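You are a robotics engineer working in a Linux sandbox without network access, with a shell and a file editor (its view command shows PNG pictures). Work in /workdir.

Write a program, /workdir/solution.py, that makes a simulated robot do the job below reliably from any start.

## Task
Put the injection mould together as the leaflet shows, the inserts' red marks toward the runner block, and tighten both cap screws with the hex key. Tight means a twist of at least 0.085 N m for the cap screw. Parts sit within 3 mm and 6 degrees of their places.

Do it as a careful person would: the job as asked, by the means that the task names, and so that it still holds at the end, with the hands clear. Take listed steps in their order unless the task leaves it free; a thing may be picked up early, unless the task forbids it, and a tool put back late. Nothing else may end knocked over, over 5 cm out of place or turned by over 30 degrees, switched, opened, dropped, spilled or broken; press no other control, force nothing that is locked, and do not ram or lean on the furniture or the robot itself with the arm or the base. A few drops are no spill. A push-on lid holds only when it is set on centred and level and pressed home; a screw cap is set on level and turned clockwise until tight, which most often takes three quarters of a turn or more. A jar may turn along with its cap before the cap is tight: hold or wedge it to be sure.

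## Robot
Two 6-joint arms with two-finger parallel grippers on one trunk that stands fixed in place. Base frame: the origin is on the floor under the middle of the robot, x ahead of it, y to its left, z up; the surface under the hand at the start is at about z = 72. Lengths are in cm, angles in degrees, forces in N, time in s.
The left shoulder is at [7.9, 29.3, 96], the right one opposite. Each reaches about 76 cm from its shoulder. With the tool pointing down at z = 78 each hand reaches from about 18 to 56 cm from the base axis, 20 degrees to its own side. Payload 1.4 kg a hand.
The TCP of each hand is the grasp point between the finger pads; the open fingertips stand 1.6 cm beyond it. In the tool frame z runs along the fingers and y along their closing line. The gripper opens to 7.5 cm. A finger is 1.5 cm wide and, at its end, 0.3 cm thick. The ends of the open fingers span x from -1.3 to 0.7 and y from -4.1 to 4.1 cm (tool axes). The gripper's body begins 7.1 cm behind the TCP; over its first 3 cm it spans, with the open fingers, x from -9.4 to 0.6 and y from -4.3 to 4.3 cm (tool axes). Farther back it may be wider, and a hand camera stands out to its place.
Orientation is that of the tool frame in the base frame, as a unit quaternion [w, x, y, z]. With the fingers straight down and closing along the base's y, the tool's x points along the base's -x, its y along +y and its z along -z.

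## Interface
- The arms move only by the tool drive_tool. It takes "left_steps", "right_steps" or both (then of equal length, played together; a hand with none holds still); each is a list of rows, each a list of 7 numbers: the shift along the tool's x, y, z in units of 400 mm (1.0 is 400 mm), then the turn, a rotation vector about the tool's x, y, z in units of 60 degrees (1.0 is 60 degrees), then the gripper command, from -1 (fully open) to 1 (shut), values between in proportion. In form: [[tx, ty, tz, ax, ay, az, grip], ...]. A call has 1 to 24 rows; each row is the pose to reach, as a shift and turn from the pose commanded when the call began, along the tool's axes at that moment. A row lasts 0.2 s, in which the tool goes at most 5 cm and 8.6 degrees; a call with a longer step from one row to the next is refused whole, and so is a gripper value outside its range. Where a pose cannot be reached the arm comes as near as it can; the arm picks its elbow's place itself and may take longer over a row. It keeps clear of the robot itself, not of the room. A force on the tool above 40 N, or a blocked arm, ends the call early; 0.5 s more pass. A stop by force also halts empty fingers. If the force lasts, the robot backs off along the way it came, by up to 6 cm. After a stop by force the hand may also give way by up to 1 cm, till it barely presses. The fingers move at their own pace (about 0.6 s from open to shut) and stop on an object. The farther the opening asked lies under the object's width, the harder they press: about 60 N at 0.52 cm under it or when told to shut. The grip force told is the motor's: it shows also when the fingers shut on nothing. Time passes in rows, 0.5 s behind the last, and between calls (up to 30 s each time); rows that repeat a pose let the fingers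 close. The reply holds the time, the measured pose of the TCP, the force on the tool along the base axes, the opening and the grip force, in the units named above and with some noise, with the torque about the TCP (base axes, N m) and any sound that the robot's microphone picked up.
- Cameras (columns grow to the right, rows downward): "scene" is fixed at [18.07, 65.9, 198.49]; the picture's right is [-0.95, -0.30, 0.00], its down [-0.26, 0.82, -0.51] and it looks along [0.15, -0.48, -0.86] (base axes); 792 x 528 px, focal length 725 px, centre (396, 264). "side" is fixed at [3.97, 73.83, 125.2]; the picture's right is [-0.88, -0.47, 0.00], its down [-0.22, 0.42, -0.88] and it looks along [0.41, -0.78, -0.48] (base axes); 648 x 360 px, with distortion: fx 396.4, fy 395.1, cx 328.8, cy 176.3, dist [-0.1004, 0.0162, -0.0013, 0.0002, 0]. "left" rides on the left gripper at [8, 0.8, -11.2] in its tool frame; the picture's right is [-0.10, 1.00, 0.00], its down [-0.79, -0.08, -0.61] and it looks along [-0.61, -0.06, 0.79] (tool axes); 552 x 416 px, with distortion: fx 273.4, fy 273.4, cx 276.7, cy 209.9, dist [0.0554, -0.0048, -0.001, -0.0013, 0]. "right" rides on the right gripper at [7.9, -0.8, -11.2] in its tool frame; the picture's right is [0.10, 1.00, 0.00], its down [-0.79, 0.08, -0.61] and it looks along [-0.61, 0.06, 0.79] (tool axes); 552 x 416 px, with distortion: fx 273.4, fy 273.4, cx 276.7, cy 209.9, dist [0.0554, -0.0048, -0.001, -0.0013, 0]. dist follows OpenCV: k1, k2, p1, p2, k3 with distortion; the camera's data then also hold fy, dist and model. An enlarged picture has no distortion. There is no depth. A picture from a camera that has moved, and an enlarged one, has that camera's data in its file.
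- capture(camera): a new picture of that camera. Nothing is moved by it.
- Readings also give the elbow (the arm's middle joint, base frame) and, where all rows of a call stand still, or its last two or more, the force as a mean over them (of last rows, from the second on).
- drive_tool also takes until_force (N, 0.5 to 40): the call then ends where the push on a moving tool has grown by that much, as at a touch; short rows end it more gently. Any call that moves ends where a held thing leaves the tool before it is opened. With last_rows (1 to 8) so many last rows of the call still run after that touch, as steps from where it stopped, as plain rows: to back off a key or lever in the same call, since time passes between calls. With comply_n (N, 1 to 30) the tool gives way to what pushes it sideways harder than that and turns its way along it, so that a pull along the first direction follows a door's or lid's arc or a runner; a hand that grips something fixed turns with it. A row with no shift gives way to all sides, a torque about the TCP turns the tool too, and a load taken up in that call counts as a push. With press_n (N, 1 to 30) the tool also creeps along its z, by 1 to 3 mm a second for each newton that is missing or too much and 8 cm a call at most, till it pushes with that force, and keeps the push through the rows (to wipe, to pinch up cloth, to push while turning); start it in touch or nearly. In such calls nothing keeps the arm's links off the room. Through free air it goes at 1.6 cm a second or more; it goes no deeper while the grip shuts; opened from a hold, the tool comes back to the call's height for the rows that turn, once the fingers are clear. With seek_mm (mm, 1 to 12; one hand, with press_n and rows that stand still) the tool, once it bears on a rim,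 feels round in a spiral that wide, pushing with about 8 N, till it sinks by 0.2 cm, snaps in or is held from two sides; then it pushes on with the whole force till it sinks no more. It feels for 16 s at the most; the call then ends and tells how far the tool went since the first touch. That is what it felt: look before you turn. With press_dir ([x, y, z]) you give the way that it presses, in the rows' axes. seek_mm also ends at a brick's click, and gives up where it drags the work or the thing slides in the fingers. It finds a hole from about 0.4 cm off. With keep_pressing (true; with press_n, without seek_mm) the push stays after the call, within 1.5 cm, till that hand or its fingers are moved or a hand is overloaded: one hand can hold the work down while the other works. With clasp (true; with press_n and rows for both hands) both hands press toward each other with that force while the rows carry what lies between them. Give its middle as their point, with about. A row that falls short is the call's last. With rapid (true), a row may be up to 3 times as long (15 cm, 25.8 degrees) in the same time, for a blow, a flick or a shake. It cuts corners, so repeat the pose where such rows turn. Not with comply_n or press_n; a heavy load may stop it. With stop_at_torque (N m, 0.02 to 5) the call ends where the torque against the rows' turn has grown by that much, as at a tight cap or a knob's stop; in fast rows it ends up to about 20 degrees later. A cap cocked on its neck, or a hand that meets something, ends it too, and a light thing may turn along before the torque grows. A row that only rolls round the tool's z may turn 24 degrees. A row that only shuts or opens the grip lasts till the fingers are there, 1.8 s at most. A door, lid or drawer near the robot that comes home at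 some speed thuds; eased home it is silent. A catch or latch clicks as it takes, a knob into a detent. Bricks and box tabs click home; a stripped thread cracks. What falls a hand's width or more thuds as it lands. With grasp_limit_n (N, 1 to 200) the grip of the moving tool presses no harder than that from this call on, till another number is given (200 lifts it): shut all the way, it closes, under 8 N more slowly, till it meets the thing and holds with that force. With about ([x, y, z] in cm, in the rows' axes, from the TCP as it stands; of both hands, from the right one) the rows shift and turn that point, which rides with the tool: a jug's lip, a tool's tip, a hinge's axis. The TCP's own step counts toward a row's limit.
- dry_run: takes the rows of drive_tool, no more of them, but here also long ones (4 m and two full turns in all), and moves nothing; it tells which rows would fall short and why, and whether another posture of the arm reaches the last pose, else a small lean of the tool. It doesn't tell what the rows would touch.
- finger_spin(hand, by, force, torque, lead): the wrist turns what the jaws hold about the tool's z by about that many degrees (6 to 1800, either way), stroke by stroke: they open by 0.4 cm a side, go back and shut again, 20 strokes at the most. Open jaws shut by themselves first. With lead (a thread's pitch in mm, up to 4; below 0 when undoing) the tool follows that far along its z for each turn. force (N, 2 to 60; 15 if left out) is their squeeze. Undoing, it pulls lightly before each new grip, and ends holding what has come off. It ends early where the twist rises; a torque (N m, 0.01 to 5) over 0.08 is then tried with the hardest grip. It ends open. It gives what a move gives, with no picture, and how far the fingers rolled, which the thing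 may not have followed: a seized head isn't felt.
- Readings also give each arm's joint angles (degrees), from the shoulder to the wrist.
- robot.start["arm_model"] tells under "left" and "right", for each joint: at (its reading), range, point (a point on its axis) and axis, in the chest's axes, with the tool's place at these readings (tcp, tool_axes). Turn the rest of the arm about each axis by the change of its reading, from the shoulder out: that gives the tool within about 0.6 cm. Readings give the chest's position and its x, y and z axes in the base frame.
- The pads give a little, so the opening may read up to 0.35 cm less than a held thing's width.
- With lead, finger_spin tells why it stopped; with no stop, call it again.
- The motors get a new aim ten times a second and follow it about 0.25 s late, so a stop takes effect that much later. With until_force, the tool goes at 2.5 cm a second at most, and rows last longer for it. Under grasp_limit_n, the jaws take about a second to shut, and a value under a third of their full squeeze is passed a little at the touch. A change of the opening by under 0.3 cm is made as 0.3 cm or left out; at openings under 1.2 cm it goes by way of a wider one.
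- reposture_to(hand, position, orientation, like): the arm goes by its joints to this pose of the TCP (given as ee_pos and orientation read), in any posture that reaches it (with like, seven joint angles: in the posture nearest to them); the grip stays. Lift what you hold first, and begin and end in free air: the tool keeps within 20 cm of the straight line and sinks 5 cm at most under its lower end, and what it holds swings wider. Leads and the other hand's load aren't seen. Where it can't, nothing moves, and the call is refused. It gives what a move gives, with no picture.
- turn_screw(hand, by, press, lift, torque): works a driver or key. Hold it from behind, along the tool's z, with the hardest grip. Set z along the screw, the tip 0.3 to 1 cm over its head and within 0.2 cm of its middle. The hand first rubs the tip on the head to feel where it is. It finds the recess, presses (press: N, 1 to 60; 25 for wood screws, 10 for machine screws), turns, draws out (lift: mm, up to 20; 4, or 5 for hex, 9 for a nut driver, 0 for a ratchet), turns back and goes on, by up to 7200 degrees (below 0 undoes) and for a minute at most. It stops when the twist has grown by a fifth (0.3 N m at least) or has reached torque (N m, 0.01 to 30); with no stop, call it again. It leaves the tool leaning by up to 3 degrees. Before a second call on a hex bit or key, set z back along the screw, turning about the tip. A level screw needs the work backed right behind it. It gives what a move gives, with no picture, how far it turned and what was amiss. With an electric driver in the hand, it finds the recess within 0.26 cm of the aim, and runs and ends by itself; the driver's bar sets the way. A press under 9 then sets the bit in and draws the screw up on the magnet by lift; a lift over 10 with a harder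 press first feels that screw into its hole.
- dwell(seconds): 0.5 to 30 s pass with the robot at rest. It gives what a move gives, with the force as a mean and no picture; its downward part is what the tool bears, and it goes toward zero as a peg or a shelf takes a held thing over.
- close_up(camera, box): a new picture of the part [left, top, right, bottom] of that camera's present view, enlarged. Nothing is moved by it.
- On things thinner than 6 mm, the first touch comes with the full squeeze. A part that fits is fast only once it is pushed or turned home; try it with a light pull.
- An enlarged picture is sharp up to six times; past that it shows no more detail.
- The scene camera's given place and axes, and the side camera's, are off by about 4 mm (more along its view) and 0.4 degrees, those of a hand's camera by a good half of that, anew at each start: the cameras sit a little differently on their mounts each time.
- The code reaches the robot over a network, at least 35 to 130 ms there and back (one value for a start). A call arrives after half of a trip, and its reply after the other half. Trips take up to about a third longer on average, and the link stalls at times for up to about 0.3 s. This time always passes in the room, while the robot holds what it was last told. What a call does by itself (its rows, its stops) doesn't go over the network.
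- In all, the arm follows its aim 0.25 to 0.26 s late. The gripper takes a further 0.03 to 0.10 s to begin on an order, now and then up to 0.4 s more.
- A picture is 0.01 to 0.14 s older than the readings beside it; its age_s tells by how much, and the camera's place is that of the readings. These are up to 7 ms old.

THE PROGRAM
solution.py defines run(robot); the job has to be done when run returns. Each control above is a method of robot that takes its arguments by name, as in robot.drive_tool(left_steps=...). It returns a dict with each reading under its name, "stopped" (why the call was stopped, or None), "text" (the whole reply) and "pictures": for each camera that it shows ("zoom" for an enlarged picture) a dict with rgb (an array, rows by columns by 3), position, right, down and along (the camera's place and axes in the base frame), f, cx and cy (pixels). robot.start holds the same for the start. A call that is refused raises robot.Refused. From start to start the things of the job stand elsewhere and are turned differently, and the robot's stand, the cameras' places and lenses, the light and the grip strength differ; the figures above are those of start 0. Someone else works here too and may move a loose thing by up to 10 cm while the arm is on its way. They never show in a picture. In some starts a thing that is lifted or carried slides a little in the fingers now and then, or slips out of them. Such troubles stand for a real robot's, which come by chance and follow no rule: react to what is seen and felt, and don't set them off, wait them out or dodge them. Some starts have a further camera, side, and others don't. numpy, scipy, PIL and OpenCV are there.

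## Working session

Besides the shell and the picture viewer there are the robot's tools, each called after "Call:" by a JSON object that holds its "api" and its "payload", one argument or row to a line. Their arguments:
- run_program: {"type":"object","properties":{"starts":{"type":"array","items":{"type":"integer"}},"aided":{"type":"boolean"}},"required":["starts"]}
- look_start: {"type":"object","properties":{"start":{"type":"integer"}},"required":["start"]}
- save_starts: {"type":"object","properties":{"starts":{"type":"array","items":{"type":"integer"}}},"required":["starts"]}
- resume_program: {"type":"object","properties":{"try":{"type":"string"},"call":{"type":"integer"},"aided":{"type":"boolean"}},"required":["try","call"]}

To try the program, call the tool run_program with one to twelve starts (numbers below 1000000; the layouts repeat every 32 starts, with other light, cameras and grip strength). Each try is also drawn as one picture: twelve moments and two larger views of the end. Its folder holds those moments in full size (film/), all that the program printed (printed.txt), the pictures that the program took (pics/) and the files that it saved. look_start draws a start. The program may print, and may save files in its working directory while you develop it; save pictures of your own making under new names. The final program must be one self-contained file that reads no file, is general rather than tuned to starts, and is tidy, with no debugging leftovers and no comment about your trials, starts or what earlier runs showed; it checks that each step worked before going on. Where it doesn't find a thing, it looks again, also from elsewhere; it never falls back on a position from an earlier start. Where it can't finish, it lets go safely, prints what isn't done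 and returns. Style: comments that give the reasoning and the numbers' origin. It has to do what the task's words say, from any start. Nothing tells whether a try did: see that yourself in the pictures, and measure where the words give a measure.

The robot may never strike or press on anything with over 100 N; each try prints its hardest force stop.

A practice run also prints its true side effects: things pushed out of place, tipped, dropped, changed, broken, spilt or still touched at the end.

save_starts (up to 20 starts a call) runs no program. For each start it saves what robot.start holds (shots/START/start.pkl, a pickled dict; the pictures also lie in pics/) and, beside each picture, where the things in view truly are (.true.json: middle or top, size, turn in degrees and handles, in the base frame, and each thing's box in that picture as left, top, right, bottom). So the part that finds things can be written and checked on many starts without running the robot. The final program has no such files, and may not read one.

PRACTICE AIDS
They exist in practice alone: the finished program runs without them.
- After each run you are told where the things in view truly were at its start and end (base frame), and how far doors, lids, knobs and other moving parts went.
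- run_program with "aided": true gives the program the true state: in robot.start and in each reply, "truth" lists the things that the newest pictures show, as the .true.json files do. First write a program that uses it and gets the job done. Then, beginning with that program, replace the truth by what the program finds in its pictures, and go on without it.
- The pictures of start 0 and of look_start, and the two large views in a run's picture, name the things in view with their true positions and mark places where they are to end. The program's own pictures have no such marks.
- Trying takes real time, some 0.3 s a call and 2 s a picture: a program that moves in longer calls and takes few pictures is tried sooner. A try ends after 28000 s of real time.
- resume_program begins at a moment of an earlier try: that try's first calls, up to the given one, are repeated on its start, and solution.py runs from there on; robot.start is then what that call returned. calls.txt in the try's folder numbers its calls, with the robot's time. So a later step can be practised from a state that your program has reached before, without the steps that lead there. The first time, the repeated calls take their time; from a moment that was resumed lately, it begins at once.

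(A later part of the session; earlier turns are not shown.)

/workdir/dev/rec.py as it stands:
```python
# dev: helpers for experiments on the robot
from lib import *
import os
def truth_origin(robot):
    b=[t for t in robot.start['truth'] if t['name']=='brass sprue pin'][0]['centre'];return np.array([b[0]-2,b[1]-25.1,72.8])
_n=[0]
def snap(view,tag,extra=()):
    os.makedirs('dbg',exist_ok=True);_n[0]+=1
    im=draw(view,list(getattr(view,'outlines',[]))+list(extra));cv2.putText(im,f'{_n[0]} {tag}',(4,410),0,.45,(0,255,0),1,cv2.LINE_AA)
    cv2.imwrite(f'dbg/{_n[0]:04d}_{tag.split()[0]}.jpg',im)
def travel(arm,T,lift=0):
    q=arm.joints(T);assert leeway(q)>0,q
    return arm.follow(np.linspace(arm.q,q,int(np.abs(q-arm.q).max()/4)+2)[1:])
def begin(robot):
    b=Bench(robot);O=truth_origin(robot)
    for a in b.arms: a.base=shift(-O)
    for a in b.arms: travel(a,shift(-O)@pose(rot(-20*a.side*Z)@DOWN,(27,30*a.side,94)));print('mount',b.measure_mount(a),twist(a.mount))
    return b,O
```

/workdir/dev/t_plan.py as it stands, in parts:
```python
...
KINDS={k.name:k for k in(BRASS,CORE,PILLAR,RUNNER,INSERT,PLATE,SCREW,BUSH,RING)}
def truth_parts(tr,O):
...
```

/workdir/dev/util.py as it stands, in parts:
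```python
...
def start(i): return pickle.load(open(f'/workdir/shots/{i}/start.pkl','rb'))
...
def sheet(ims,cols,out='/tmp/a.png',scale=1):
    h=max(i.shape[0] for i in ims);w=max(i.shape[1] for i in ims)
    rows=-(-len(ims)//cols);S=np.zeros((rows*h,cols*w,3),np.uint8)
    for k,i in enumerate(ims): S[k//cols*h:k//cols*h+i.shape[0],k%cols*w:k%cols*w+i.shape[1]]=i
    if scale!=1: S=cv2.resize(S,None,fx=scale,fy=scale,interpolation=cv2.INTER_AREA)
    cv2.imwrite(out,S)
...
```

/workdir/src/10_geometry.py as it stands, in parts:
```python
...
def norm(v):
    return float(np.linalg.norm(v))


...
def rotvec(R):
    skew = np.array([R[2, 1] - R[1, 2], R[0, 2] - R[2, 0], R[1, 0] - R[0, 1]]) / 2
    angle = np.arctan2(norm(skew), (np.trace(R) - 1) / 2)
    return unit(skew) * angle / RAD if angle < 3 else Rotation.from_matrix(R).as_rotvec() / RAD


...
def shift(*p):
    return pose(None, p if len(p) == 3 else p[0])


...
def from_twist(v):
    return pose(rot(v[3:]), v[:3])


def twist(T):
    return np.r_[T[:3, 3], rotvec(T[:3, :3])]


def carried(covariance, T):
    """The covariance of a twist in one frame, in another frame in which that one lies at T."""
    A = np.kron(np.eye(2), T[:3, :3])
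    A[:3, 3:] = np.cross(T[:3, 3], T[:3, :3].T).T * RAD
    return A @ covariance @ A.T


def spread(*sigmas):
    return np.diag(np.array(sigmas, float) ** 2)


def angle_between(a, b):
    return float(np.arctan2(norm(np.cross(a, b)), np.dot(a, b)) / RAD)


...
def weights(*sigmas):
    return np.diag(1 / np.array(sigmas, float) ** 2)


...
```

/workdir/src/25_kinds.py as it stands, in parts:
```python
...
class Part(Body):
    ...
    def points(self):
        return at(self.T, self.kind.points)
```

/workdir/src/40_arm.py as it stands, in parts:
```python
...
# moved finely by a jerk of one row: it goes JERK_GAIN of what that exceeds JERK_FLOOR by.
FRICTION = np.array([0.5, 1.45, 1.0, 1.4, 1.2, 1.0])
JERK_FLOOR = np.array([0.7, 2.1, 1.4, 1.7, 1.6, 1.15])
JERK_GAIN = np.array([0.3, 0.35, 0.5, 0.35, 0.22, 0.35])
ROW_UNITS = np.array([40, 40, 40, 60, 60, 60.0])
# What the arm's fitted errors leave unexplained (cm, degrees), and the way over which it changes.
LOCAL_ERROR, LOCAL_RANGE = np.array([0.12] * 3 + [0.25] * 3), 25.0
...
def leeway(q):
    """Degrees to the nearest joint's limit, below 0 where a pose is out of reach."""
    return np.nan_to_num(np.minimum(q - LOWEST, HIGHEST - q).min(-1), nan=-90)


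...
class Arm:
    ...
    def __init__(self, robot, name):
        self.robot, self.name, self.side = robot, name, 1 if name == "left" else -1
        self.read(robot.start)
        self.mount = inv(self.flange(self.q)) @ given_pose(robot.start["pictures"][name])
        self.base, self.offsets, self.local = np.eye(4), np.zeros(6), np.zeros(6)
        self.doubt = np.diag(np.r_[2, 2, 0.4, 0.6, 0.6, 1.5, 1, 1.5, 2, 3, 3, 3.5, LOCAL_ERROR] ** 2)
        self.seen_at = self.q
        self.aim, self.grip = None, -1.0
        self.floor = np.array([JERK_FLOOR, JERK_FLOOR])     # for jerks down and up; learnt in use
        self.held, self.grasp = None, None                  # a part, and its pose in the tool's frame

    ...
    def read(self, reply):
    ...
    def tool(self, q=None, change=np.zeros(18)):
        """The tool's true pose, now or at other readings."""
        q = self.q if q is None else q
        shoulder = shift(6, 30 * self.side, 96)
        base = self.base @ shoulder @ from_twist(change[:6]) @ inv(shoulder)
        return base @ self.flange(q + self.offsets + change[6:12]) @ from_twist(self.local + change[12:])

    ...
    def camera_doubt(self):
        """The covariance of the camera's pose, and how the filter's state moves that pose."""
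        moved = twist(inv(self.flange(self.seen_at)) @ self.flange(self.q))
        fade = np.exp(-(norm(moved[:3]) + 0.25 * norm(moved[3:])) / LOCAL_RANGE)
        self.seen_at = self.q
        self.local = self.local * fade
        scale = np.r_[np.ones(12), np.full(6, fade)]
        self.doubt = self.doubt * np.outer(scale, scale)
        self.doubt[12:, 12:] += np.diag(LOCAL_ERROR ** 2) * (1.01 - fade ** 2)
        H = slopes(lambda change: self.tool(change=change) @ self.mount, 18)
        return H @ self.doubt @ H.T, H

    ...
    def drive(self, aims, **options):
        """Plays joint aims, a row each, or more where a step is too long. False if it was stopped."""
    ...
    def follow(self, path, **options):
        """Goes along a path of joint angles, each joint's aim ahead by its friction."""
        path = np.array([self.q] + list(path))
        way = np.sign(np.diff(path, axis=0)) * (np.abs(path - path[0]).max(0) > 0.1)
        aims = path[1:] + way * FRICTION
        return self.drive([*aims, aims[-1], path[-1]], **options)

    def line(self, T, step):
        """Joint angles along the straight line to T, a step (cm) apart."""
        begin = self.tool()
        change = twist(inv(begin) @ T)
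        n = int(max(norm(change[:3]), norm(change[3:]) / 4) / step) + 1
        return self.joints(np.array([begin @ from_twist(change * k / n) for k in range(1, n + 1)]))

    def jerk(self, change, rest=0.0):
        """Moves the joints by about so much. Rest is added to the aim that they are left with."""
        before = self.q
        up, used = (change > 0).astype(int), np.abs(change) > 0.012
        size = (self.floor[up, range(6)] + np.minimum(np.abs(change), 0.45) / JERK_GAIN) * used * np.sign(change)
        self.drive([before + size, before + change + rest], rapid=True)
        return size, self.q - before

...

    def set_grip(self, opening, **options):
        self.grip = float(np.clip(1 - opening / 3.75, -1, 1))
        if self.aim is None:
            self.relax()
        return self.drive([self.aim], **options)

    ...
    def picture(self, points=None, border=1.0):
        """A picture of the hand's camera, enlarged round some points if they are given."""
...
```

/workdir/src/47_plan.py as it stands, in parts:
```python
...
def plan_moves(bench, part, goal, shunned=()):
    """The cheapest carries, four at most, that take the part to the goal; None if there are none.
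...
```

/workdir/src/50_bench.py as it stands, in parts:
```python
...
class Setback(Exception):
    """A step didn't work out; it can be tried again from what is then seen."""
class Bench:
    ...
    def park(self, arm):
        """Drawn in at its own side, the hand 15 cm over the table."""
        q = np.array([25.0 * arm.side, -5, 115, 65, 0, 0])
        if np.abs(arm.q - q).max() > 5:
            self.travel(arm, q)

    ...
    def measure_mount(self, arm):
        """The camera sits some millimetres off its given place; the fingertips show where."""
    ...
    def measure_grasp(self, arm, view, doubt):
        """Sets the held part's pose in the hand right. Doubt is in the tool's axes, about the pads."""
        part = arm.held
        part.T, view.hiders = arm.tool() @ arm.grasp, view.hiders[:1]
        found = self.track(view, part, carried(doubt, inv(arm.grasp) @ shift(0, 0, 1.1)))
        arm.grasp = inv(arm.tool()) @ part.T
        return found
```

View /tmp/a.png

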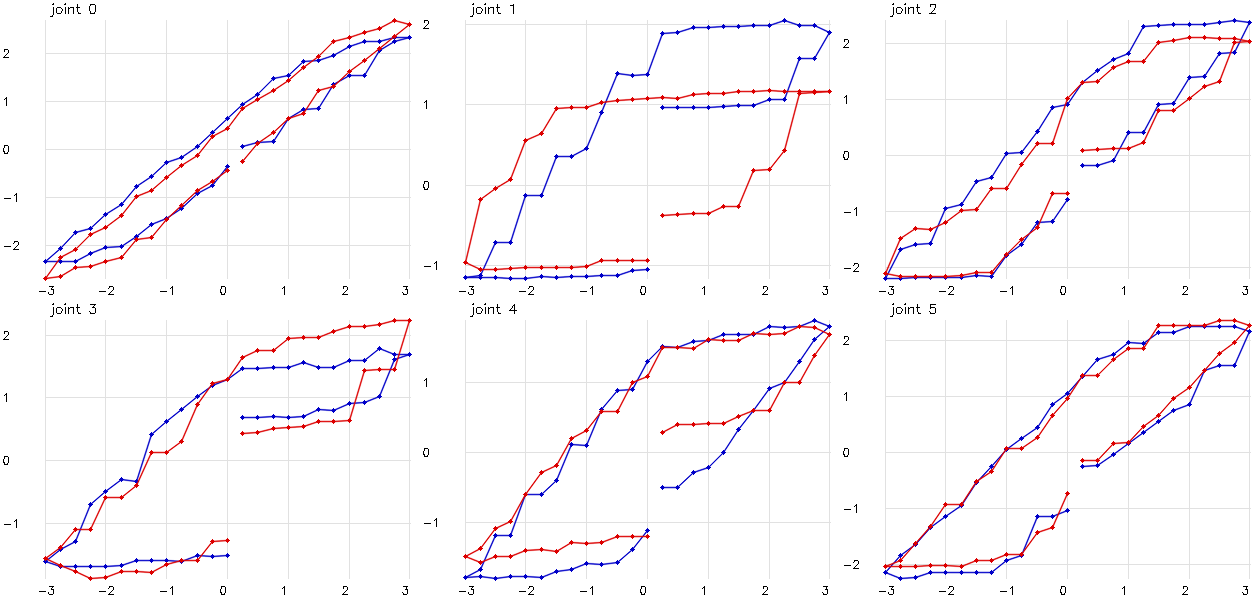

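```bash
cd /workdir && python3 - <<'E'
import re
p='src/40_arm.py';s=open(p).read()
s=s.replace('''FRICTION = np.array([0.5, 1.45, 1.0, 1.4, 1.2, 1.0])
JERK_FLOOR = np.array([0.7, 2.1, 1.4, 1.7, 1.6, 1.15])
JERK_GAIN = np.array([0.3, 0.35, 0.5, 0.35, 0.22, 0.35])
''','''FRICTION = np.array([0.5, 1.6, 1.0, 1.55, 1.2, 1.0])
JERK_FLOOR = np.array([[0.7, 3.0, 1.4, 1.8, 1.35, 1.3], [0.7, 2.2, 1.4, 1.55, 1.35, 1.3]])    # backward, forward
JERK_GAIN = np.array([0.3, 0.35, 0.5, 0.35, 0.3, 0.35])
GEAR_PLAY = np.array([0.07, 0.01, 0.01, 0.02, 0.04, 0.06])    # degrees; gravity takes it up in the lifting joints
''')
s=s.replace("self.floor = np.array([JERK_FLOOR, JERK_FLOOR])     # for jerks down and up; learnt in use","self.floor = JERK_FLOOR.copy()                      # learnt in use")
s=s.replace('''        self.doubt[12:, 12:] += np.diag(LOCAL_ERROR ** 2) * (1.01 - fade ** 2)
''','''        self.doubt[6:, 6:] += np.diag(np.r_[GEAR_PLAY ** 2, LOCAL_ERROR ** 2 * (1.01 - fade ** 2)])
''')
a=s.index('    def jerk(');b=s.index('    def set_grip')
s=s[:a]+'''    def jerk(self, change):
        """Moves the joints by about so much, and learns from how far they went."""
        before, way = self.q, np.sign(change) * (np.abs(change) > 0.015)
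        floor = ((change > 0).astype(int), range(6))
        wanted = np.minimum(np.abs(change), 0.5)
        self.drive([before + way * (self.floor[floor] + wanted / JERK_GAIN), before + way * wanted], rapid=True)
        went = (self.q - before) * way
        short = (wanted - went) / JERK_GAIN + 0.15 * (went < 0.02)
        self.floor[floor] += 0.4 * np.clip(short, -0.7, 0.7) * np.abs(way)

    def miss(self, T, point):
        """How far a point of the tool is from its place at T, and the tool's turn about the upright."""
        now = self.tool()
        return np.r_[at(T, point) - at(now, point), rotvec(T[:3, :3] @ now[:3, :3].T)[2]]

    def settle(self, T, point, within, tries=6):
        """Brings that miss within a tolerance (sideways, height, turn). Joints that are jerked
        together disturb one another, so the lifting joints each go alone, and the wrist last."""
        tolerance = np.array(within)[[0, 0, 1, 2]]
        for _ in range(tries):
            miss = self.miss(T, point) / tolerance
            if max(norm(miss[:2]), *np.abs(miss[2:])) < 1:
                return True
            J = np.array([-self.miss(self.tool(self.q - d), point) for d in 0.01 * np.eye(6)]).T * 100 / tolerance[:, None]

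            def solve(*sizes):
                return np.linalg.solve(J.T @ J + weights(*sizes), J.T @ miss)
            change = solve(1e-3, 1e-3, 1e-3, 2, 2, 4)
            if norm(miss - J @ change) > 0.8:
                change = solve(1e-3, 0.7, 0.1, 2, 2, 4)
                change *= np.arange(6) == 1 + (abs(change[2]) > abs(change[1]))
            self.jerk(change)
        return False

'''+s[b:]
open(p,'w').write(s)
E
cat > src/60_handling.py <<'E'
# ---------------------------------------------------------------- taking a part and putting it somewhere

PADS = np.array([0, 0, 1.1])


def raised(T, rise=HOVER):
    return shift(0, 0, rise) @ T


def resting_doubt(part, sideways, turned):
    """How unsure a lying part's pose is: it stays on what it rests on."""
    middle = shift(part.middle())
    return carried(spread(sideways, sideways, 0.04, 0.6, 0.6, turned), inv(part.T) @ middle)


def slide(arm, T, step=0.5, **options):
    path = arm.line(T, step)
    if leeway(path).min() < -2:
        raise Setback(f"the {arm.name} arm can't reach there")
    return arm.follow(path, **options)


def take(bench, part, move):
    arm, G = move.arm, move.grasp.G
    part.T = move.begin
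    arm.set_grip(move.opening[0])
    bench.go(arm, raised(part.T @ G))
    bench.look(arm)
    # First to where the fingertips are just over the part, then down round it.
    over = part.points()[:, 2].max() + 0.4 - at(part.T @ G, [(0.6, 0, 1.6), (-0.5, 0, 1.6)])[:, 2].min()
    for rise, doubt in ((over, 0.35), (0, 0.1), (None, 0.07)):
        if not bench.track(bench.look(arm, part.points()), part, resting_doubt(part, doubt, 12 * doubt)):
            raise Setback(f"the {part.kind.name} isn't where it was")
        if rise is not None:
            slide(arm, raised(part.T @ G, rise))
    arm.settle(part.T @ G, PADS, (0.07, 0.08, 2.0))
    arm.set_grip(0, grasp_limit_n=part.kind.squeeze)
    if abs(arm.opening - move.grasp.width + 0.1) > 0.3:
        raise Setback(f"the fingers didn't close on the {part.kind.name}")
    # Closing centres the part and turns it square to the pads; the rest stays as it was seen.
    slip = twist(inv(shift(PADS)) @ inv(arm.tool()) @ part.T @ G @ shift(PADS)) * (1, 0, 1, 0, 1, 0)
    arm.held, arm.grasp = part, shift(PADS) @ from_twist(slip) @ inv(shift(PADS)) @ inv(G)
    slide(arm, raised(arm.tool()))
    if not bench.measure_grasp(arm, arm.picture(at(arm.tool() @ arm.grasp, part.kind.points), 0.5),
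                               spread(0.06, 0.03, 0.04, 0.5, 1.5, 0.5)):
        raise Setback(f"the {part.kind.name} isn't held as it should be")


def line_up(bench, arm, T, within, rounds=5):
    """Brings the held part to T, by pictures that show both it and the mould."""
    part = arm.held
    for _ in range(rounds):
        view = bench.look(arm, np.r_[at(arm.tool() @ arm.grasp, part.kind.points), [T[:3, 3] - Z]], 1.6)
        bench.measure_grasp(arm, view, spread(0.03, 0.02, 0.015, 0.3, 0.5, 0.3))
        target, foot = T @ inv(arm.grasp), arm.grasp[:3, 3]
        miss = arm.miss(target, foot)
        if norm(miss[:2]) < within[0] and (np.abs(miss[2:]) < within[1:]).all():
            return True
        if norm(miss[:3]) > 0.35 or angle_between(part.T[:3, 2], T[:3, 2]) > 1.5:
            slide(arm, target)
        arm.settle(target, foot, np.array(within) * 0.8)
    return False
E
cat >> dev/rec.py <<'E'
from t_plan import truth_parts,KINDS
_log=open('log.txt','w',buffering=1) if '/runs/' in os.getcwd() else sys.stdout
def log(*a): print(*a,file=_log)
def instrument(bench):
    """snap every fitted picture; log jerks"""
    import rec
    look,track=bench.look,bench.track
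    def look2(arm,*a,**k):
        p=arm.tool()@shift(0,0,2);v=look(arm,*a,**k);v.look_outlines=getattr(v,'outlines',[]);v.outlines=[]
        n=sum(len(o.uv) for o in v.look_outlines);g=sum(o.good.sum() for o in v.look_outlines if hasattr(o,'good'))
        log(f'  look {arm.name} t={arm.reply["time"]} ok={v.located} {g}/{n}',twist(inv(p)@arm.tool()@shift(0,0,2)))
        if not a: snap(v,f'look {v.located}',v.look_outlines)
        return v
    def track2(view,part,doubt):
        T=part.T;ok=track(view,part,doubt);d=twist(inv(T)@part.T)
        snap(view,f'track {part.kind.name} {ok} {part.match:.2f}',getattr(view,'look_outlines',[]))
        log(f'  track #{_n[0]} {part.kind.name} {ok} {part.match:.2f}/{part.seen}',d);return ok
    bench.look,bench.track=look2,track2
    for a in bench.arms:
        def wrap_(a):
            jerk=a.jerk
            def j(change):
                q=a.q;jerk(change);log('    jerk',change,'->',a.q-q)
            a.jerk=j
        wrap_(a)
def aided_bench(robot):
    b=Bench(robot);O=truth_origin(robot)
    for a in b.arms: a.base=shift(-O)
    b.parts=truth_parts(robot.start['truth'],O);instrument(b)
    for a in b.arms: b.park(a)
    for a in b.arms: log('mount',b.measure_mount(a),twist(a.mount));b.look(a)
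    return b,O
E
cat > solution.py <<'E'
import sys; sys.path.insert(0,'/workdir/dev')
from rec import *
def run(robot):
    b,O=aided_bench(robot);get=lambda k:[p for p in b.parts if p.kind is k]
    part=get(BRASS)[0];part.T=shift(2,25.1,.4);goal=shift(0,0,.4)
    move=plan_moves(b,part,goal)[0];arm=move.arm
    take(b,part,move);print('taken',arm.name,arm.opening,arm.reply[arm.name+'_grip_force'],twist(arm.grasp))
    b.go(arm,raised(move.end)@inv(arm.grasp));b.look(arm)
    for off in [(0,0),(0,0),(0,0),(.06,0),(-.06,0),(0,.06),(0,-.06),(.12,0),(-.12,0),(0,.12),(0,-.12),(.2,0),(-.2,0),(0,.2),(0,-.2),(0,0)]:
        T=shift(*off,0)@move.end;t=arm.reply['time']
        slide(arm,raised(T,1.45)@inv(arm.grasp))
        ok=line_up(b,arm,raised(T,1.45),(.03,.1,3));p0=(arm.tool()@arm.grasp)[:3,3]
        slide(arm,raised(T,.6)@inv(arm.grasp),.2);p1=(arm.tool()@arm.grasp)[:3,3];f=arm.reply[arm.name+'_force']
        v=b.look(arm,at(arm.tool()@arm.grasp,part.kind.points),1.6);b.measure_grasp(arm,v,spread(0.03, 0.02, 0.015, 0.3, 0.5, 0.3));p2=(arm.tool()@arm.grasp)[:3,3]
        print(off,ok,round(arm.reply['time']-t),p0,p1,p2,f)
        slide(arm,raised(arm.tool(),2.2-p2[2]))
    print(arm.floor)
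E
```

```text
(no output)
```

Call:
{"api": "run_program", "payload": {
  "starts": [23,6],
  "aided": true
}}

```text
start 23: the program ran to its end; ended at 406 s after 427 calls; force stops 0; side effects: mould puller is still touched; picture: runs/011_start23/film.png
truly, at the start (base frame, cm): guide pillar middle [49.0, 34.5, 76.0], turned -90.0 degrees; guide pillar middle [49.0, 30.0, 76.0], turned -90.0 degrees; guide pillar middle [49.0, 25.5, 76.0], turned -90.0 degrees; guide pillar middle [49.0, 21.0, 76.0], turned -90.0 degrees; brass sprue pin middle [41.5, 20.6, 74.9], turned -90.0 degrees; runner block middle [26.5, -1.8, 74.0], turned -100.0 degrees; cavity insert middle [55.4, 26.3, 74.0], turned -3.0 degrees; cavity insert middle [58.4, 43.6, 73.2], turned -132.0 degrees; core pin middle [44.9, 38.2, 74.1], turned -124.0 degrees; core pin middle [48.2, 6.8, 74.1], turned 128.0 degrees; core pin middle [37.6, 20.0, 74.1], turned 27.0 degrees; core pin middle [26.6, 25.6, 74.1], turned 15.0 degrees; mould plate middle [49.6, -43.4, 73.5], turned -2.0 degrees; sprue bush middle [32.0, -35.0, 75.4], turned -90.0 degrees; locating ring middle [25.4, -38.2, 73.3], turned 176.0 degrees; cap screw middle [39.6, -20.9, 73.2], turned 50.0 degrees
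truly, at the end (base frame, cm): guide pillar middle [49.0, 34.5, 76.0], turned -90.0 degrees; guide pillar middle [49.0, 30.0, 76.0], turned -90.0 degrees; guide pillar middle [49.0, 25.5, 76.0], turned -90.0 degrees; guide pillar middle [49.0, 21.0, 76.0], turned -90.0 degrees; brass sprue pin middle [39.3, -4.3, 76.2], turned -165.0 degrees; runner block middle [26.5, -1.8, 74.0], turned -100.0 degrees; cavity insert middle [55.4, 26.3, 74.0], turned -3.0 degrees; cavity insert middle [58.4, 43.6, 73.2], turned -132.0 degrees; core pin middle [48.2, 6.8, 74.1], turned 128.0 degrees; core pin middle [37.6, 20.0, 74.1], turned 27.0 degrees; core pin middle [26.6, 25.6, 74.1], turned 15.0 degrees; mould plate middle [49.6, -43.4, 73.5], turned -2.0 degrees; sprue bush middle [32.0, -35.0, 75.4], turned -90.0 degrees; locating ring middle [25.4, -38.2, 73.3], turned 176.0 degrees; cap screw middle [39.6, -20.9, 73.2], turned 50.0 degrees; cap screw middle [42.6, -21.3, 73.2], turned -130.0 degrees
taken left 0.68 30.4 [   0.      0.      3.92    0.   -179.85    0.05]
(0, 0) True 18 [0.01 0.01 1.83] [ 0.09 -0.04  1.23] [ 0.04 -0.05  1.23] [3.0, -2.8, 0.5]
(0, 0) False 36 [ 0.06 -0.02  1.87] [ 0.43 -0.59  1.53] [ 0.42 -0.58  1.59] [3.2, -3.3, 2.1]
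(0, 0) False 30 [ 0.04 -0.02  1.9 ] [ 0.01 -0.01  1.13] [ 0.04 -0.05  1.14] [-1.1, 2.8, 0.2]
(0.06, 0) False 37 [ 0.06 -0.04  1.78] [ 0.46 -0.61  1.52] [ 0.56 -0.57  1.59] [0.4, -0.4, 2.0]
(-0.06, 0) True 16 [-0.06 -0.03  1.85] [-0.07  0.05  1.02] [-0.04  0.    1.  ] [-1.7, 1.8, 0.0]
(0, 0.06) True 24 [0.01 0.05 1.81] [ 0.16 -0.02  1.5 ] [ 0.09 -0.06  1.53] [-1.6, 1.0, 0.8]
(0, -0.06) True 13 [ 0.01 -0.04  1.8 ] [ 0.19 -0.21  1.54] [ 0.17 -0.23  1.57] [0.9, -1.3, 2.0]
(0.12, 0) True 21 [ 0.11 -0.01  1.83] [ 0.33 -0.19  1.54] [ 0.3  -0.21  1.57] [2.9, -3.2, 3.0]
(-0.12, 0) False 32 [-0.15  0.02  1.86] [-0.05 -0.09  1.45] [-0.04 -0.1   1.51] [-3.0, 2.8, 0.4]
(0, 0.12) True 19 [-0.01  0.1   1.86] [ 0.2  -0.08  1.54] [ 0.17 -0.06  1.57] [2.1, -2.7, 3.6]
(0, -0.12) True 22 [ 0.   -0.13  1.82] [ 0.05 -0.15  1.54] [ 0.04 -0.18  1.57] [-2.2, 2.5, 1.5]
(0.2, 0) True 20 [0.19 0.01 1.82] [ 0.38 -0.23  1.53] [ 0.37 -0.18  1.57] [3.3, -4.4, 3.7]
(-0.2, 0) True 14 [-0.18  0.    1.86] [-0.11 -0.06  1.54] [-0.17 -0.01  1.57] [3.8, -4.2, 3.8]
(0, 0.2) True 11 [0.03 0.21 1.84] [ 0.27 -0.03  1.56] [ 0.2  -0.03  1.57] [5.8, -7.8, 4.3]
(0, -0.2) True 15 [-0.   -0.21  1.79] [ 0.01 -0.25  1.54] [ 0.01 -0.22  1.57] [1.6, -4.4, 3.5]
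(0, 0) True 19 [0.02 0.01 1.85] [ 0.17 -0.15  1.52] [ 0.15 -0.15  1.56] [1.7, -2.6, 3.4]
[[0.7  3.37 1.4  1.37 1.87 1.22]
 [0.7  2.72 1.4  1.41 1.77 0.77]]

start 6: the program ran to its end; ended at 369 s after 382 calls; force stops 0; side effects: mould puller is still touched; picture: runs/011_start6/film.png
truly, at the start (base frame, cm): guide pillar middle [49.0, 29.5, 76.0], turned -90.0 degrees; guide pillar middle [49.0, 25.0, 76.0], turned -90.0 degrees; guide pillar middle [49.0, 20.5, 76.0], turned -90.0 degrees; guide pillar middle [49.0, 16.0, 76.0], turned -90.0 degrees; brass sprue pin middle [41.5, 15.6, 74.9], turned -90.0 degrees; runner block middle [58.1, 19.2, 73.2], turned -10.0 degrees; cavity insert middle [24.0, 2.5, 74.0], turned -67.0 degrees; cavity insert middle [25.3, 12.0, 74.0], turned -174.0 degrees; core pin middle [51.7, 29.5, 74.1], turned -151.0 degrees; core pin middle [47.1, 33.0, 74.1], turned 69.0 degrees; core pin middle [55.9, 28.3, 74.1], turned 46.0 degrees; core pin middle [51.6, 2.0, 74.1], turned -14.0 degrees; mould plate middle [54.6, -41.3, 73.5], turned 10.0 degrees; sprue bush middle [32.0, -40.0, 75.4], turned -90.0 degrees; locating ring middle [50.1, -30.8, 73.3], turned -36.0 degrees; cap screw middle [26.2, -54.6, 72.4], turned -149.0 degrees
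truly, at the end (base frame, cm): guide pillar middle [49.0, 29.5, 76.0], turned -90.0 degrees; guide pillar middle [49.0, 25.0, 76.0], turned -90.0 degrees; guide pillar middle [49.0, 20.5, 76.0], turned -90.0 degrees; guide pillar middle [49.0, 16.0, 76.0], turned -90.0 degrees; brass sprue pin middle [39.4, -9.4, 76.1], turned -165.0 degrees; runner block middle [58.1, 19.2, 73.2], turned -10.0 degrees; cavity insert middle [24.0, 2.5, 74.0], turned -67.0 degrees; cavity insert middle [25.3, 12.0, 74.0], turned -174.0 degrees; core pin middle [51.7, 29.5, 74.1], turned -151.0 degrees; core pin middle [47.1, 33.0, 74.1], turned 69.0 degrees; core pin middle [55.9, 28.3, 74.1], turned 46.0 degrees; core pin middle [51.6, 2.0, 74.1], turned -14.0 degrees; mould plate middle [54.6, -41.3, 73.5], turned 10.0 degrees; sprue bush middle [32.0, -40.0, 75.4], turned -90.0 degrees; locating ring middle [50.1, -30.8, 73.3], turned -36.0 degrees; cap screw middle [26.2, -54.6, 72.4], turned -149.0 degrees
taken left 0.64 45.8 [   0.82    0.01    3.95    0.04 -164.62    0.31]
(0, 0) True 12 [0.01 0.   1.86] [-0.01 -0.05  1.12] [-0.04 -0.07  1.11] [-0.3, -0.1, 0.7]
(0, 0) True 23 [0.01 0.   1.9 ] [ 0.14 -0.13  1.56] [ 0.12 -0.15  1.56] [4.2, -5.9, 3.7]
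(0, 0) True 18 [-0.02 -0.01  1.91] [ 0.12 -0.08  1.49] [ 0.07 -0.11  1.51] [4.0, -4.0, 3.9]
(0.06, 0) True 7 [0.06 0.   1.83] [ 0.14 -0.12  1.56] [ 0.15 -0.11  1.58] [-2.0, 3.3, 2.0]
(-0.06, 0) True 7 [-0.08 -0.01  1.93] [ 0.01 -0.08  1.47] [ 0.09 -0.09  1.53] [-6.1, 6.1, 0.5]
(0, 0.06) True 15 [0.   0.06 1.85] [-0.04 -0.04  1.1 ] [-0.04 -0.04  1.08] [1.3, -1.3, 0.2]
(0, -0.06) False 31 [ 0.   -0.07  1.88] [ 0.08 -0.08  1.49] [ 0.06 -0.1   1.5 ] [2.6, -2.9, 2.6]
(0.12, 0) True 11 [0.14 0.02 1.85] [ 0.27 -0.18  1.55] [ 0.25 -0.21  1.58] [-0.4, -0.7, 2.0]
(-0.12, 0) True 20 [-0.13 -0.    1.83] [ 0.05 -0.33  1.55] [ 0.15 -0.24  1.58] [-1.0, 1.2, 2.6]
(0, 0.12) True 12 [0.01 0.14 1.9 ] [0.09 0.07 1.51] [0.1  0.03 1.54] [-2.7, 2.0, 0.7]
(0, -0.12) True 7 [-0.02 -0.1   1.83] [-0.03 -0.06  0.94] [ 0.02 -0.07  0.96] [0.8, 0.1, 0.0]
(0.2, 0) False 35 [0.21 0.02 1.9 ] [0.07 0.15 0.72] [-0.04 -0.    0.72] [-4.4, 4.0, -1.5]
(-0.2, 0) True 32 [-0.2   0.    1.83] [-0.21  0.06  1.53] [-0.22  0.06  1.58] [2.3, -3.0, 3.8]
(0, 0.2) False 36 [0.01 0.2  1.91] [-0.22  0.38  1.52] [-0.24  0.36  1.58] [1.6, -1.6, 1.9]
(0, -0.2) True 16 [ 0.   -0.19  1.79] [ 0.12 -0.3   1.53] [ 0.11 -0.34  1.58] [2.3, -3.7, 3.2]
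(0, 0) True 24 [-0.02 -0.01  1.89] [ 0.25 -0.24  1.53] [ 0.2  -0.31  1.58] [1.5, -1.2, 2.3]
[[0.7  3.31 1.4  1.79 1.07 1.4 ]
 [0.7  2.71 1.4  1.56 1.3  1.54]]
```

```bash
cd /workdir && sed -n 1,150p runs/011_start6/log.txt | cut -c1-150
```

```text
mount True [  8.26   0.83 -11.42 -28.31 -31.19  91.64]
  look left t=9.4 ok=True 353/364 [ 0.37 -0.9   0.09  1.32  2.46 -1.05]
mount True [  8.01  -0.86 -11.38 -30.41 -27.5   81.14]
  look right t=11.0 ok=True 376/384 [-0.04 -0.6  -0.19  1.69 -2.24  1.28]
  look left t=17.8 ok=True 533/549 [-0.01  0.85 -0.08 -1.01  0.88  0.48]
  look left t=17.8 ok=True 159/171 [-0.01  0.01 -0.    0.02  0.01  0.01]
  track #4 brass sprue pin True 0.87/139 [ 0.01  0.   -0.02  0.05  0.08  0.92]
  look left t=20.2 ok=True 194/200 [ 0.    0.1   0.03  0.03  0.07 -0.09]
  track #5 brass sprue pin True 0.78/138 [ 0.   -0.01  0.   -0.11 -0.02  0.  ]
  look left t=22.0 ok=True 168/173 [-0.03  0.02  0.02  0.05 -0.   -0.04]
  track #6 brass sprue pin True 0.93/136 [ 0.    0.01  0.01  0.13 -0.16 -0.  ]
    jerk [-0.   -0.25 -0.   -0.   -0.    0.  ] -> [ 0.1  -0.34 -0.   -0.02  0.    0.  ]
    jerk [-0.    0.    0.   -0.27 -0.44  0.1 ] -> [ 0.02  0.04 -0.02 -0.5  -0.69 -0.  ]
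    jerk [-0.    0.    0.    0.22  0.17 -0.03] -> [ 0.   -0.06  0.02  0.1   0.2  -0.  ]
  track #7 brass sprue pin True 0.88/104 [0.01 0.01 0.01 0.22 0.25 0.  ]
  look left t=36.2 ok=True 403/416 [ 0.21 -0.07  0.11 -0.21  0.28  0.07]
  look left t=38.2 ok=True 342/382 [-0.06 -0.07  0.02 -0.01  0.06  0.17]
  track #9 brass sprue pin True 0.96/73 [-0.01 -0.01  0.   -0.08  0.09  0.  ]
    jerk [-0.    0.    0.   -0.02  0.12 -0.3 ] -> [-0.04 -0.02 -0.02 -0.1   0.12 -0.3 ]
    jerk [0.   0.09 0.   0.   0.   0.  ] -> [-0.04  0.43  0.   -0.01 -0.01  0.  ]
    jerk [ 0.   -0.33 -0.    0.    0.    0.  ] -> [ 0.02 -0.08 -0.01 -0.02  0.01 -0.  ]
    jerk [ 0.   -0.25 -0.    0.    0.    0.  ] -> [-0.04 -0.28 -0.02  0.02 -0.01  0.  ]
    jerk [ 0.    0.    0.    0.11  0.27 -0.  ] -> [ 0.01  0.    0.    0.1   0.3  -0.  ]
  look left t=43.9 ok=True 342/385 [ 0.05  0.04 -0.   -0.01  0.01 -0.1 ]
  track #10 brass sprue pin True 0.91/66 [ 0.01 -0.   -0.   -0.05 -0.15  0.  ]
    jerk [-0.    0.    0.   -0.02 -0.18  0.04] -> [-0.    0.    0.02  0.02 -0.2   0.1 ]
    jerk [-0.    0.    0.   -0.06  0.02 -0.06] -> [ 0.01  0.   -0.01 -0.01  0.   -0.1 ]
  look left t=46.1 ok=True 342/382 [-0.02  0.01 -0.   -0.03 -0.02  0.02]
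  track #11 brass sprue pin True 0.99/68 [-0.   -0.   -0.   -0.03  0.05 -0.  ]
  look left t=48.3 ok=True 324/359 [-0.02 -0.03  0.01 -0.03  0.05  0.04]
  track #12 brass sprue pin True 0.98/49 [ 0.01  0.    0.    0.04 -0.16 -0.  ]
  look left t=51.6 ok=True 334/365 [ 0.   -0.02  0.03  0.03 -0.01  0.03]
  track #13 brass sprue pin True 1.00/56 [ 0.   -0.    0.    0.   -0.06  0.  ]
    jerk [ 0.   -0.28 -0.   -0.    0.   -0.  ] -> [-0.17 -0.09 -0.   -0.    0.01 -0.  ]
    jerk [ 0.  -0.2 -0.  -0.   0.  -0. ] -> [ 0.01  0.01 -0.5  -0.01  0.   -0.  ]
    jerk [ 0.    0.    0.    0.22  0.56 -0.04] -> [ 0.01 -0.01  0.1   0.71  0.7  -0.1 ]
    jerk [-0.    0.   -0.   -0.61 -0.16  0.13] -> [ 0.04  0.02 -0.07 -0.58 -0.22  0.31]
  look left t=55.9 ok=True 349/387 [ 0.05  0.1  -0.05 -0.05 -0.02 -0.1 ]
  track #14 brass sprue pin True 1.00/66 [-0.   -0.   -0.   -0.07  0.03 -0.  ]
    jerk [-0.    0.    0.    0.04 -0.33 -0.11] -> [ 0.03 -0.01 -0.01 -0.   -0.19 -0.  ]
    jerk [-0.    0.    0.    0.07 -0.23 -0.16] -> [-0.01 -0.01 -0.01  0.29 -0.2  -0.2 ]
    jerk [-0.    0.08  0.   -0.   -0.    0.  ] -> [ 0.02  0.   -0.   -0.    0.01 -0.  ]
    jerk [-0.    0.08  0.   -0.   -0.    0.  ] -> [ 0.03  0.01  0.01  0.    0.01 -0.  ]
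    jerk [-0.    0.    0.   -0.2  -0.15 -0.07] -> [-0.03 -0.01 -0.01 -0.01 -0.11 -0.1 ]
    jerk [ 0.    0.08  0.   -0.    0.    0.  ] -> [-0.02  0.03 -0.04 -0.   -0.01  0.  ]
  look left t=62.3 ok=True 337/379 [ 0.   -0.03  0.02  0.03  0.01  0.01]
  track #15 brass sprue pin True 0.98/66 [-0.    0.   -0.   -0.03  0.05 -0.  ]
    jerk [-0.    0.    0.   -0.19  0.12 -0.  ] -> [ 0.01  0.03 -0.05 -0.46  0.    0.  ]
    jerk [-0.    0.    0.    0.3   0.12  0.07] -> [-0.07  0.   -0.01  0.18  0.21 -0.  ]
    jerk [-0.    0.    0.    0.13  0.09  0.08] -> [ 0.1  -0.02  0.08  0.39  0.1   0.1 ]
    jerk [-0.    0.    0.   -0.34 -0.25  0.01] -> [-0.02 -0.03  0.02 -0.11 -0.41 -0.  ]
    jerk [-0.    0.    0.   -0.22  0.2  -0.09] -> [-0.01 -0.   -0.03 -0.33  0.2  -0.  ]
    jerk [-0.    0.    0.    0.13  0.04 -0.03] -> [-0.02  0.07 -0.07  0.15 -0.01 -0.09]
  look left t=68.7 ok=True 345/384 [ 0.   -0.02 -0.02  0.03 -0.01 -0.06]
  track #16 brass sprue pin True 0.97/71 [-0.01 -0.    0.   -0.03  0.15 -0.  ]
    jerk [-0.    0.    0.   -0.02  0.08 -0.02] -> [ 0.   -0.07  0.09 -0.02  0.1  -0.  ]
    jerk [-0.    0.    0.   -0.06 -0.03 -0.04] -> [ 0.03  0.06 -0.1   0.02 -0.09 -0.1 ]
  look left t=70.9 ok=True 347/385 [ 0.    0.    0.01 -0.    0.01  0.08]
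  track #17 brass sprue pin True 0.96/69 [-0.   -0.    0.   -0.01  0.02  0.  ]
  look left t=73.2 ok=True 324/367 [-0.01 -0.02 -0.    0.02 -0.01  0.01]
  track #18 brass sprue pin True 1.00/59 [ 0.02  0.   -0.    0.01 -0.23 -0.  ]
  look left t=76.0 ok=True 325/366 [ 0.03  0.05  0.03 -0.01 -0.   -0.1 ]
  track #19 brass sprue pin True 0.98/54 [ 0.01 -0.    0.   -0.04 -0.09  0.  ]
    jerk [ 0.   -0.36 -0.    0.   -0.    0.  ] -> [ 0.07 -0.45 -0.1   0.02 -0.01  0.  ]
    jerk [-0.    0.13  0.    0.   -0.   -0.  ] -> [-0.03  0.04  0.02 -0.   -0.01  0.  ]
    jerk [-0.    0.08  0.    0.   -0.   -0.  ] -> [ 0.09  0.01  0.1  -0.   -0.    0.  ]
    jerk [-0.    0.    0.    0.17 -0.33 -0.04] -> [-0.04  0.03 -0.11  0.08 -0.28 -0.11]
    jerk [-0.    0.    0.    0.22  0.02 -0.06] -> [-0.02 -0.01  0.    0.11 -0.01  0.  ]
    jerk [-0.    0.    0.    0.12  0.08 -0.09] -> [ 0.01  0.   -0.    0.19  0.   -0.1 ]
  look left t=82.5 ok=True 338/382 [-0.03 -0.03 -0.01  0.01  0.01  0.1 ]
  track #20 brass sprue pin True 0.97/70 [-0.01  0.   -0.    0.04  0.2   0.  ]
    jerk [ 0.    0.08  0.   -0.    0.    0.  ] -> [-0.02  0.22  0.01  0.   -0.01  0.  ]
    jerk [ 0.   -0.14 -0.   -0.    0.    0.  ] -> [ 0.01 -0.23 -0.    0.01  0.    0.  ]
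    jerk [ 0.    0.08  0.   -0.    0.    0.  ] -> [-0.08  0.05 -0.03 -0.    0.01 -0.  ]
    jerk [ 0.    0.    0.   -0.11  0.34  0.01] -> [ 0.05 -0.04  0.04  0.01  0.48  0.  ]
    jerk [-0.    0.    0.   -0.15 -0.26  0.08] -> [-0.    0.04 -0.03 -0.2  -0.1   0.1 ]
    jerk [-0.    0.    0.    0.04 -0.13  0.05] -> [ 0.01  0.01 -0.03  0.06  0.   -0.01]
  look left t=89.1 ok=True 347/388 [ 0.01  0.03 -0.02 -0.04 -0.01 -0.05]
  track #21 brass sprue pin True 0.96/68 [-0.    0.   -0.    0.02  0.04  0.  ]
    jerk [-0.    0.    0.    0.04 -0.24 -0.01] -> [ 0.02 -0.02  0.02  0.03 -0.29  0.  ]
  look left t=90.5 ok=True 342/382 [-0.   -0.01  0.01  0.    0.01  0.01]
  track #22 brass sprue pin True 0.96/69 [-0.   -0.   -0.   -0.02  0.07 -0.  ]
  look left t=92.7 ok=True 317/363 [-0.02 -0.06 -0.01  0.02  0.02  0.03]
  track #23 brass sprue pin True 1.00/57 [ 0.02  0.   -0.    0.03 -0.22 -0.  ]
  look left t=95.6 ok=True 333/366 [-0.01  0.04 -0.    0.   -0.02 -0.01]
  track #24 brass sprue pin True 1.00/59 [ 0.   -0.    0.   -0.02 -0.08  0.  ]
    jerk [ 0.  -0.1 -0.  -0.   0.  -0. ] -> [ 0.   -0.04 -0.09  0.04  0.    0.  ]
    jerk [ 0.   -0.   -0.   -0.4   0.1  -0.03] -> [-0.    0.02 -0.02 -0.34 -0.   -0.  ]
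    jerk [ 0.   -0.   -0.   -0.06  0.12  0.03] -> [-0.    0.03 -0.07  0.02  0.1   0.1 ]
  look left t=98.8 ok=True 342/382 [ 0.    0.02  0.   -0.02 -0.01  0.01]
  track #25 brass sprue pin True 0.99/67 [ 0.    0.   -0.   -0.01 -0.03 -0.  ]
  look left t=101.1 ok=True 330/369 [ 0.01  0.01 -0.03 -0.03  0.01 -0.02]
  track #26 brass sprue pin True 0.97/66 [ 0.01  0.   -0.   -0.02 -0.08 -0.  ]
  look left t=103.9 ok=True 331/365 [ 0.05 -0.01  0.05  0.02  0.04 -0.01]
  track #27 brass sprue pin True 1.00/56 [ 0.   -0.   -0.    0.03 -0.05  0.  ]
    jerk [-0.   -0.29 -0.    0.   -0.    0.  ] -> [ 0.09 -0.39 -0.05  0.04 -0.   -0.01]
    jerk [-0.    0.12  0.    0.   -0.    0.  ] -> [-0.05 -0.    0.14 -0.05  0.02  0.  ]
    jerk [-0.    0.    0.   -0.   -0.34 -0.03] -> [-0.03 -0.01 -0.01 -0.   -0.31 -0.1 ]
  look left t=107.2 ok=True 341/384 [-0.02 -0.02 -0.02  0.03 -0.02 -0.06]
  track #28 brass sprue pin True 0.96/73 [-0.02  0.    0.   -0.    0.37 -0.  ]
  look left t=109.5 ok=True 322/363 [-0.01  0.08 -0.06 -0.03 -0.06 -0.01]
  track #29 brass sprue pin True 1.00/59 [ 0.02  0.   -0.   -0.   -0.21 -0.  ]
  look left t=112.3 ok=True 355/395 [ 0.09  0.03  0.04  0.02  0.01 -0.06]
  track #30 brass sprue pin True 0.95/81 [-0.03 -0.   -0.   -0.02  0.4  -0.  ]
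    jerk [-0.    0.16  0.    0.   -0.    0.  ] -> [ 0.07  0.42  0.1  -0.01 -0.11  0.  ]
    jerk [-0.  -0.3 -0.   0.  -0.   0. ] -> [ 0.03 -0.36 -0.1   0.03  0.01  0.  ]
    jerk [-0.   0.1  0.   0.  -0.   0. ] -> [ 0.03 -0.01  0.08 -0.02  0.01 -0.  ]
    jerk [-0.    0.    0.    0.08 -0.4  -0.08] -> [ 0.02 -0.02 -0.    0.21 -0.53 -0.19]
    jerk [ 0.    0.09  0.   -0.    0.    0.  ] -> [ 0.01  0.12  0.   -0.01  0.   -0.  ]
    jerk [ 0.   -0.   -0.   -0.2   0.06  0.09] -> [ 0.04 -0.02 -0.   -0.39  0.11 -0.  ]
  look left t=118.7 ok=True 341/384 [-0.11 -0.11  0.03  0.02 -0.    0.1 ]
  track #31 brass sprue pin True 0.96/77 [-0.   -0.    0.   -0.    0.06  0.  ]
    jerk [ 0.   -0.   -0.    0.25  0.27  0.07] -> [-0.02  0.04 -0.08  0.2   0.49  0.1 ]
    jerk [-0.   -0.   -0.    0.11 -0.17  0.06] -> [ 0.07 -0.02  0.09  0.   -0.11  0.  ]
    jerk [-0.   -0.   -0.    0.01 -0.22  0.07] -> [ 0.04 -0.   -0.   -0.   -0.29  0.2 ]
  look left t=122.0 ok=True 342/378 [-0.04 -0.04 -0.   -0.    0.02  0.14]
  track #32 brass sprue pin True 1.00/66 [ 0.01  0.    0.    0.   -0.14 -0.  ]
    jerk [ 0.   -0.   -0.    0.04  0.14 -0.11] -> [-0.08  0.01 -0.01  0.09  0.11 -0.2 ]
    jerk [ 0.   -0.   -0.   -0.04  0.22  0.05] -> [ 0.03  0.02 -0.07  0.02  0.11  0.1 ]
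  look left t=124.2 ok=True 336/379 [ 0.02  0.02 -0.   -0.01 -0.   -0.05]
  track #33 brass sprue pin True 1.00/65 [ 0.01 -0.    0.   -0.01 -0.09  0.  ]
  look left t=126.5 ok=True 325/360 [ 0.01 -0.01  0.01 -0.03  0.05 -0.01]
  track #34 brass sprue pin True 1.00/48 [ 0.01  0.    0.    0.03 -0.15 -0.  ]
  look left t=129.5 ok=True 332/373 [ 0.05  0.04 -0.01  0.04 -0.03 -0.08]
  track #35 brass sprue pin True 0.98/63 [ 0.01 -0.    0.   -0.05 -0.16 -0.  ]
    jerk [ 0.  -0.3 -0.   0.   0.   0. ] -> [ 0.04 -0.05  0.01 -0.01 -0.09 -0.  ]
    jerk [ 0.   -0.25 -0.    0.   -0.    0.  ] -> [ 0.09 -0.21  0.08 -0.01 -0.   -0.  ]
    jerk [-0.   -0.08 -0.    0.   -0.    0.  ] -> [-0.1   0.   -0.08  0.02  0.    0.  ]
    jerk [ 0.   -0.   -0.    0.19  0.01  0.06] -> [-0.02  0.02  0.02  0.01 -0.01  0.1 ]
    jerk [ 0.   -0.   -0.    0.13  0.07  0.02] -> [-0.02  0.   -0.01  0.19  0.19  0.  ]
    jerk [ 0.   -0.   -0.   -0.06 -0.08  0.03] -> [ 0.01  0.01  0.02 -0.29 -0.1   0.1 ]
  look left t=135.9 ok=True 342/389 [ 0.01  0.03 -0.01 -0.03  0.02 -0.01]
  track #36 brass sprue pin True 0.94/70 [-0.02  0.   -0.    0.06  0.22  0.  ]
    jerk [-0.   -0.08 -0.    0.   -0.   -0.  ] -> [-0.08 -0.08 -0.01  0.03  0.11  0.  ]
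    jerk [-0.   -0.   -0.    0.25 -0.04 -0.1 ] -> [ 0.16  0.03 -0.01  0.17 -0.08 -0.11]
    jerk [-0.   -0.   -0.    0.07 -0.34 -0.  ] -> [ 0.03 -0.02  0.05  0.15 -0.32  0.1 ]
    jerk [ 0.   -0.   -0.   -0.11 -0.1  -0.15] -> [-0.01  0.02 -0.07  0.02  0.1  -0.1 ]
    jerk [-0.   -0.   -0.   -0.06 -0.18 -0.09] -> [ 0.01 -0.03  0.09 -0.09 -0.2  -0.1 ]
  look left t=141.2 ok=True 341/384 [-0.07 -0.09  0.01  0.07 -0.01  0.11]
  track #37 brass sprue pin True 0.95/75 [-0.01  0.    0.    0.03  0.21  0.  ]
    jerk [ 0.   -0.   -0.   -0.05  0.27 -0.05] -> [ 0.04  0.02 -0.06 -0.16  0.31 -0.1 ]
    jerk [-0.   -0.   -0.    0.16 -0.12  0.1 ] -> [ 0.05  0.01  0.01  0.6  -0.12  0.1 ]
    jerk [-0.   -0.   -0.   -0.46 -0.14 -0.05] -> [-0.06  0.   -0.01 -0.81 -0.29 -0.1 ]
    jerk [ 0.   -0.   -0.    0.37  0.29  0.06] -> [-0.01  0.   -0.04  0.25  0.2   0.09]
    jerk [ 0.    0.    0.    0.17  0.11 -0.03] -> [-0.01 -0.03  0.1   0.22 -0.   -0.1 ]
    jerk [ 0.   -0.   -0.   -0.15  0.12  0.04] -> [-0.08  0.02 -0.07  0.01  0.21  0.1 ]
  look left t=147.6 ok=True 336/380 [ 0.02  0.06 -0.01 -0.02 -0.03 -0.02]
  track #38 brass sprue pin True 0.97/70 [-0.   -0.   -0.   -0.04  0.03 -0.  ]
    jerk [-0.    0.    0.   -0.07 -0.04  0.01] -> [ 0.    0.01 -0.02 -0.12 -0.1  -0.  ]
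    jerk [0.   0.   0.   0.07 0.06 0.02] -> [-0.02 -0.03  0.02  0.34  0.09  0.01]
```

```bash
cd /workdir && cat > dev/sh.py <<'E'
import sys,glob,cv2
from util import sheet
d=sys.argv[1];fs=sorted(glob.glob(f'/workdir/runs/{d}/dbg/*.jpg'))
ids=[]
for a in sys.argv[2:]:
    if '-' in a: x,y=a.split('-');ids+=range(int(x),int(y)+1)
    else: ids.append(int(a))
ims=[cv2.imread(f) for i in ids for f in fs if f.split('/')[-1].startswith('%04d'%i)]
sheet(ims,3 if len(ims)>4 else 2,scale=1 if len(ims)<=6 else .85)
E
./p dev/sh.py 011_start6 3-6 8 12
```

```text
(no output)
```

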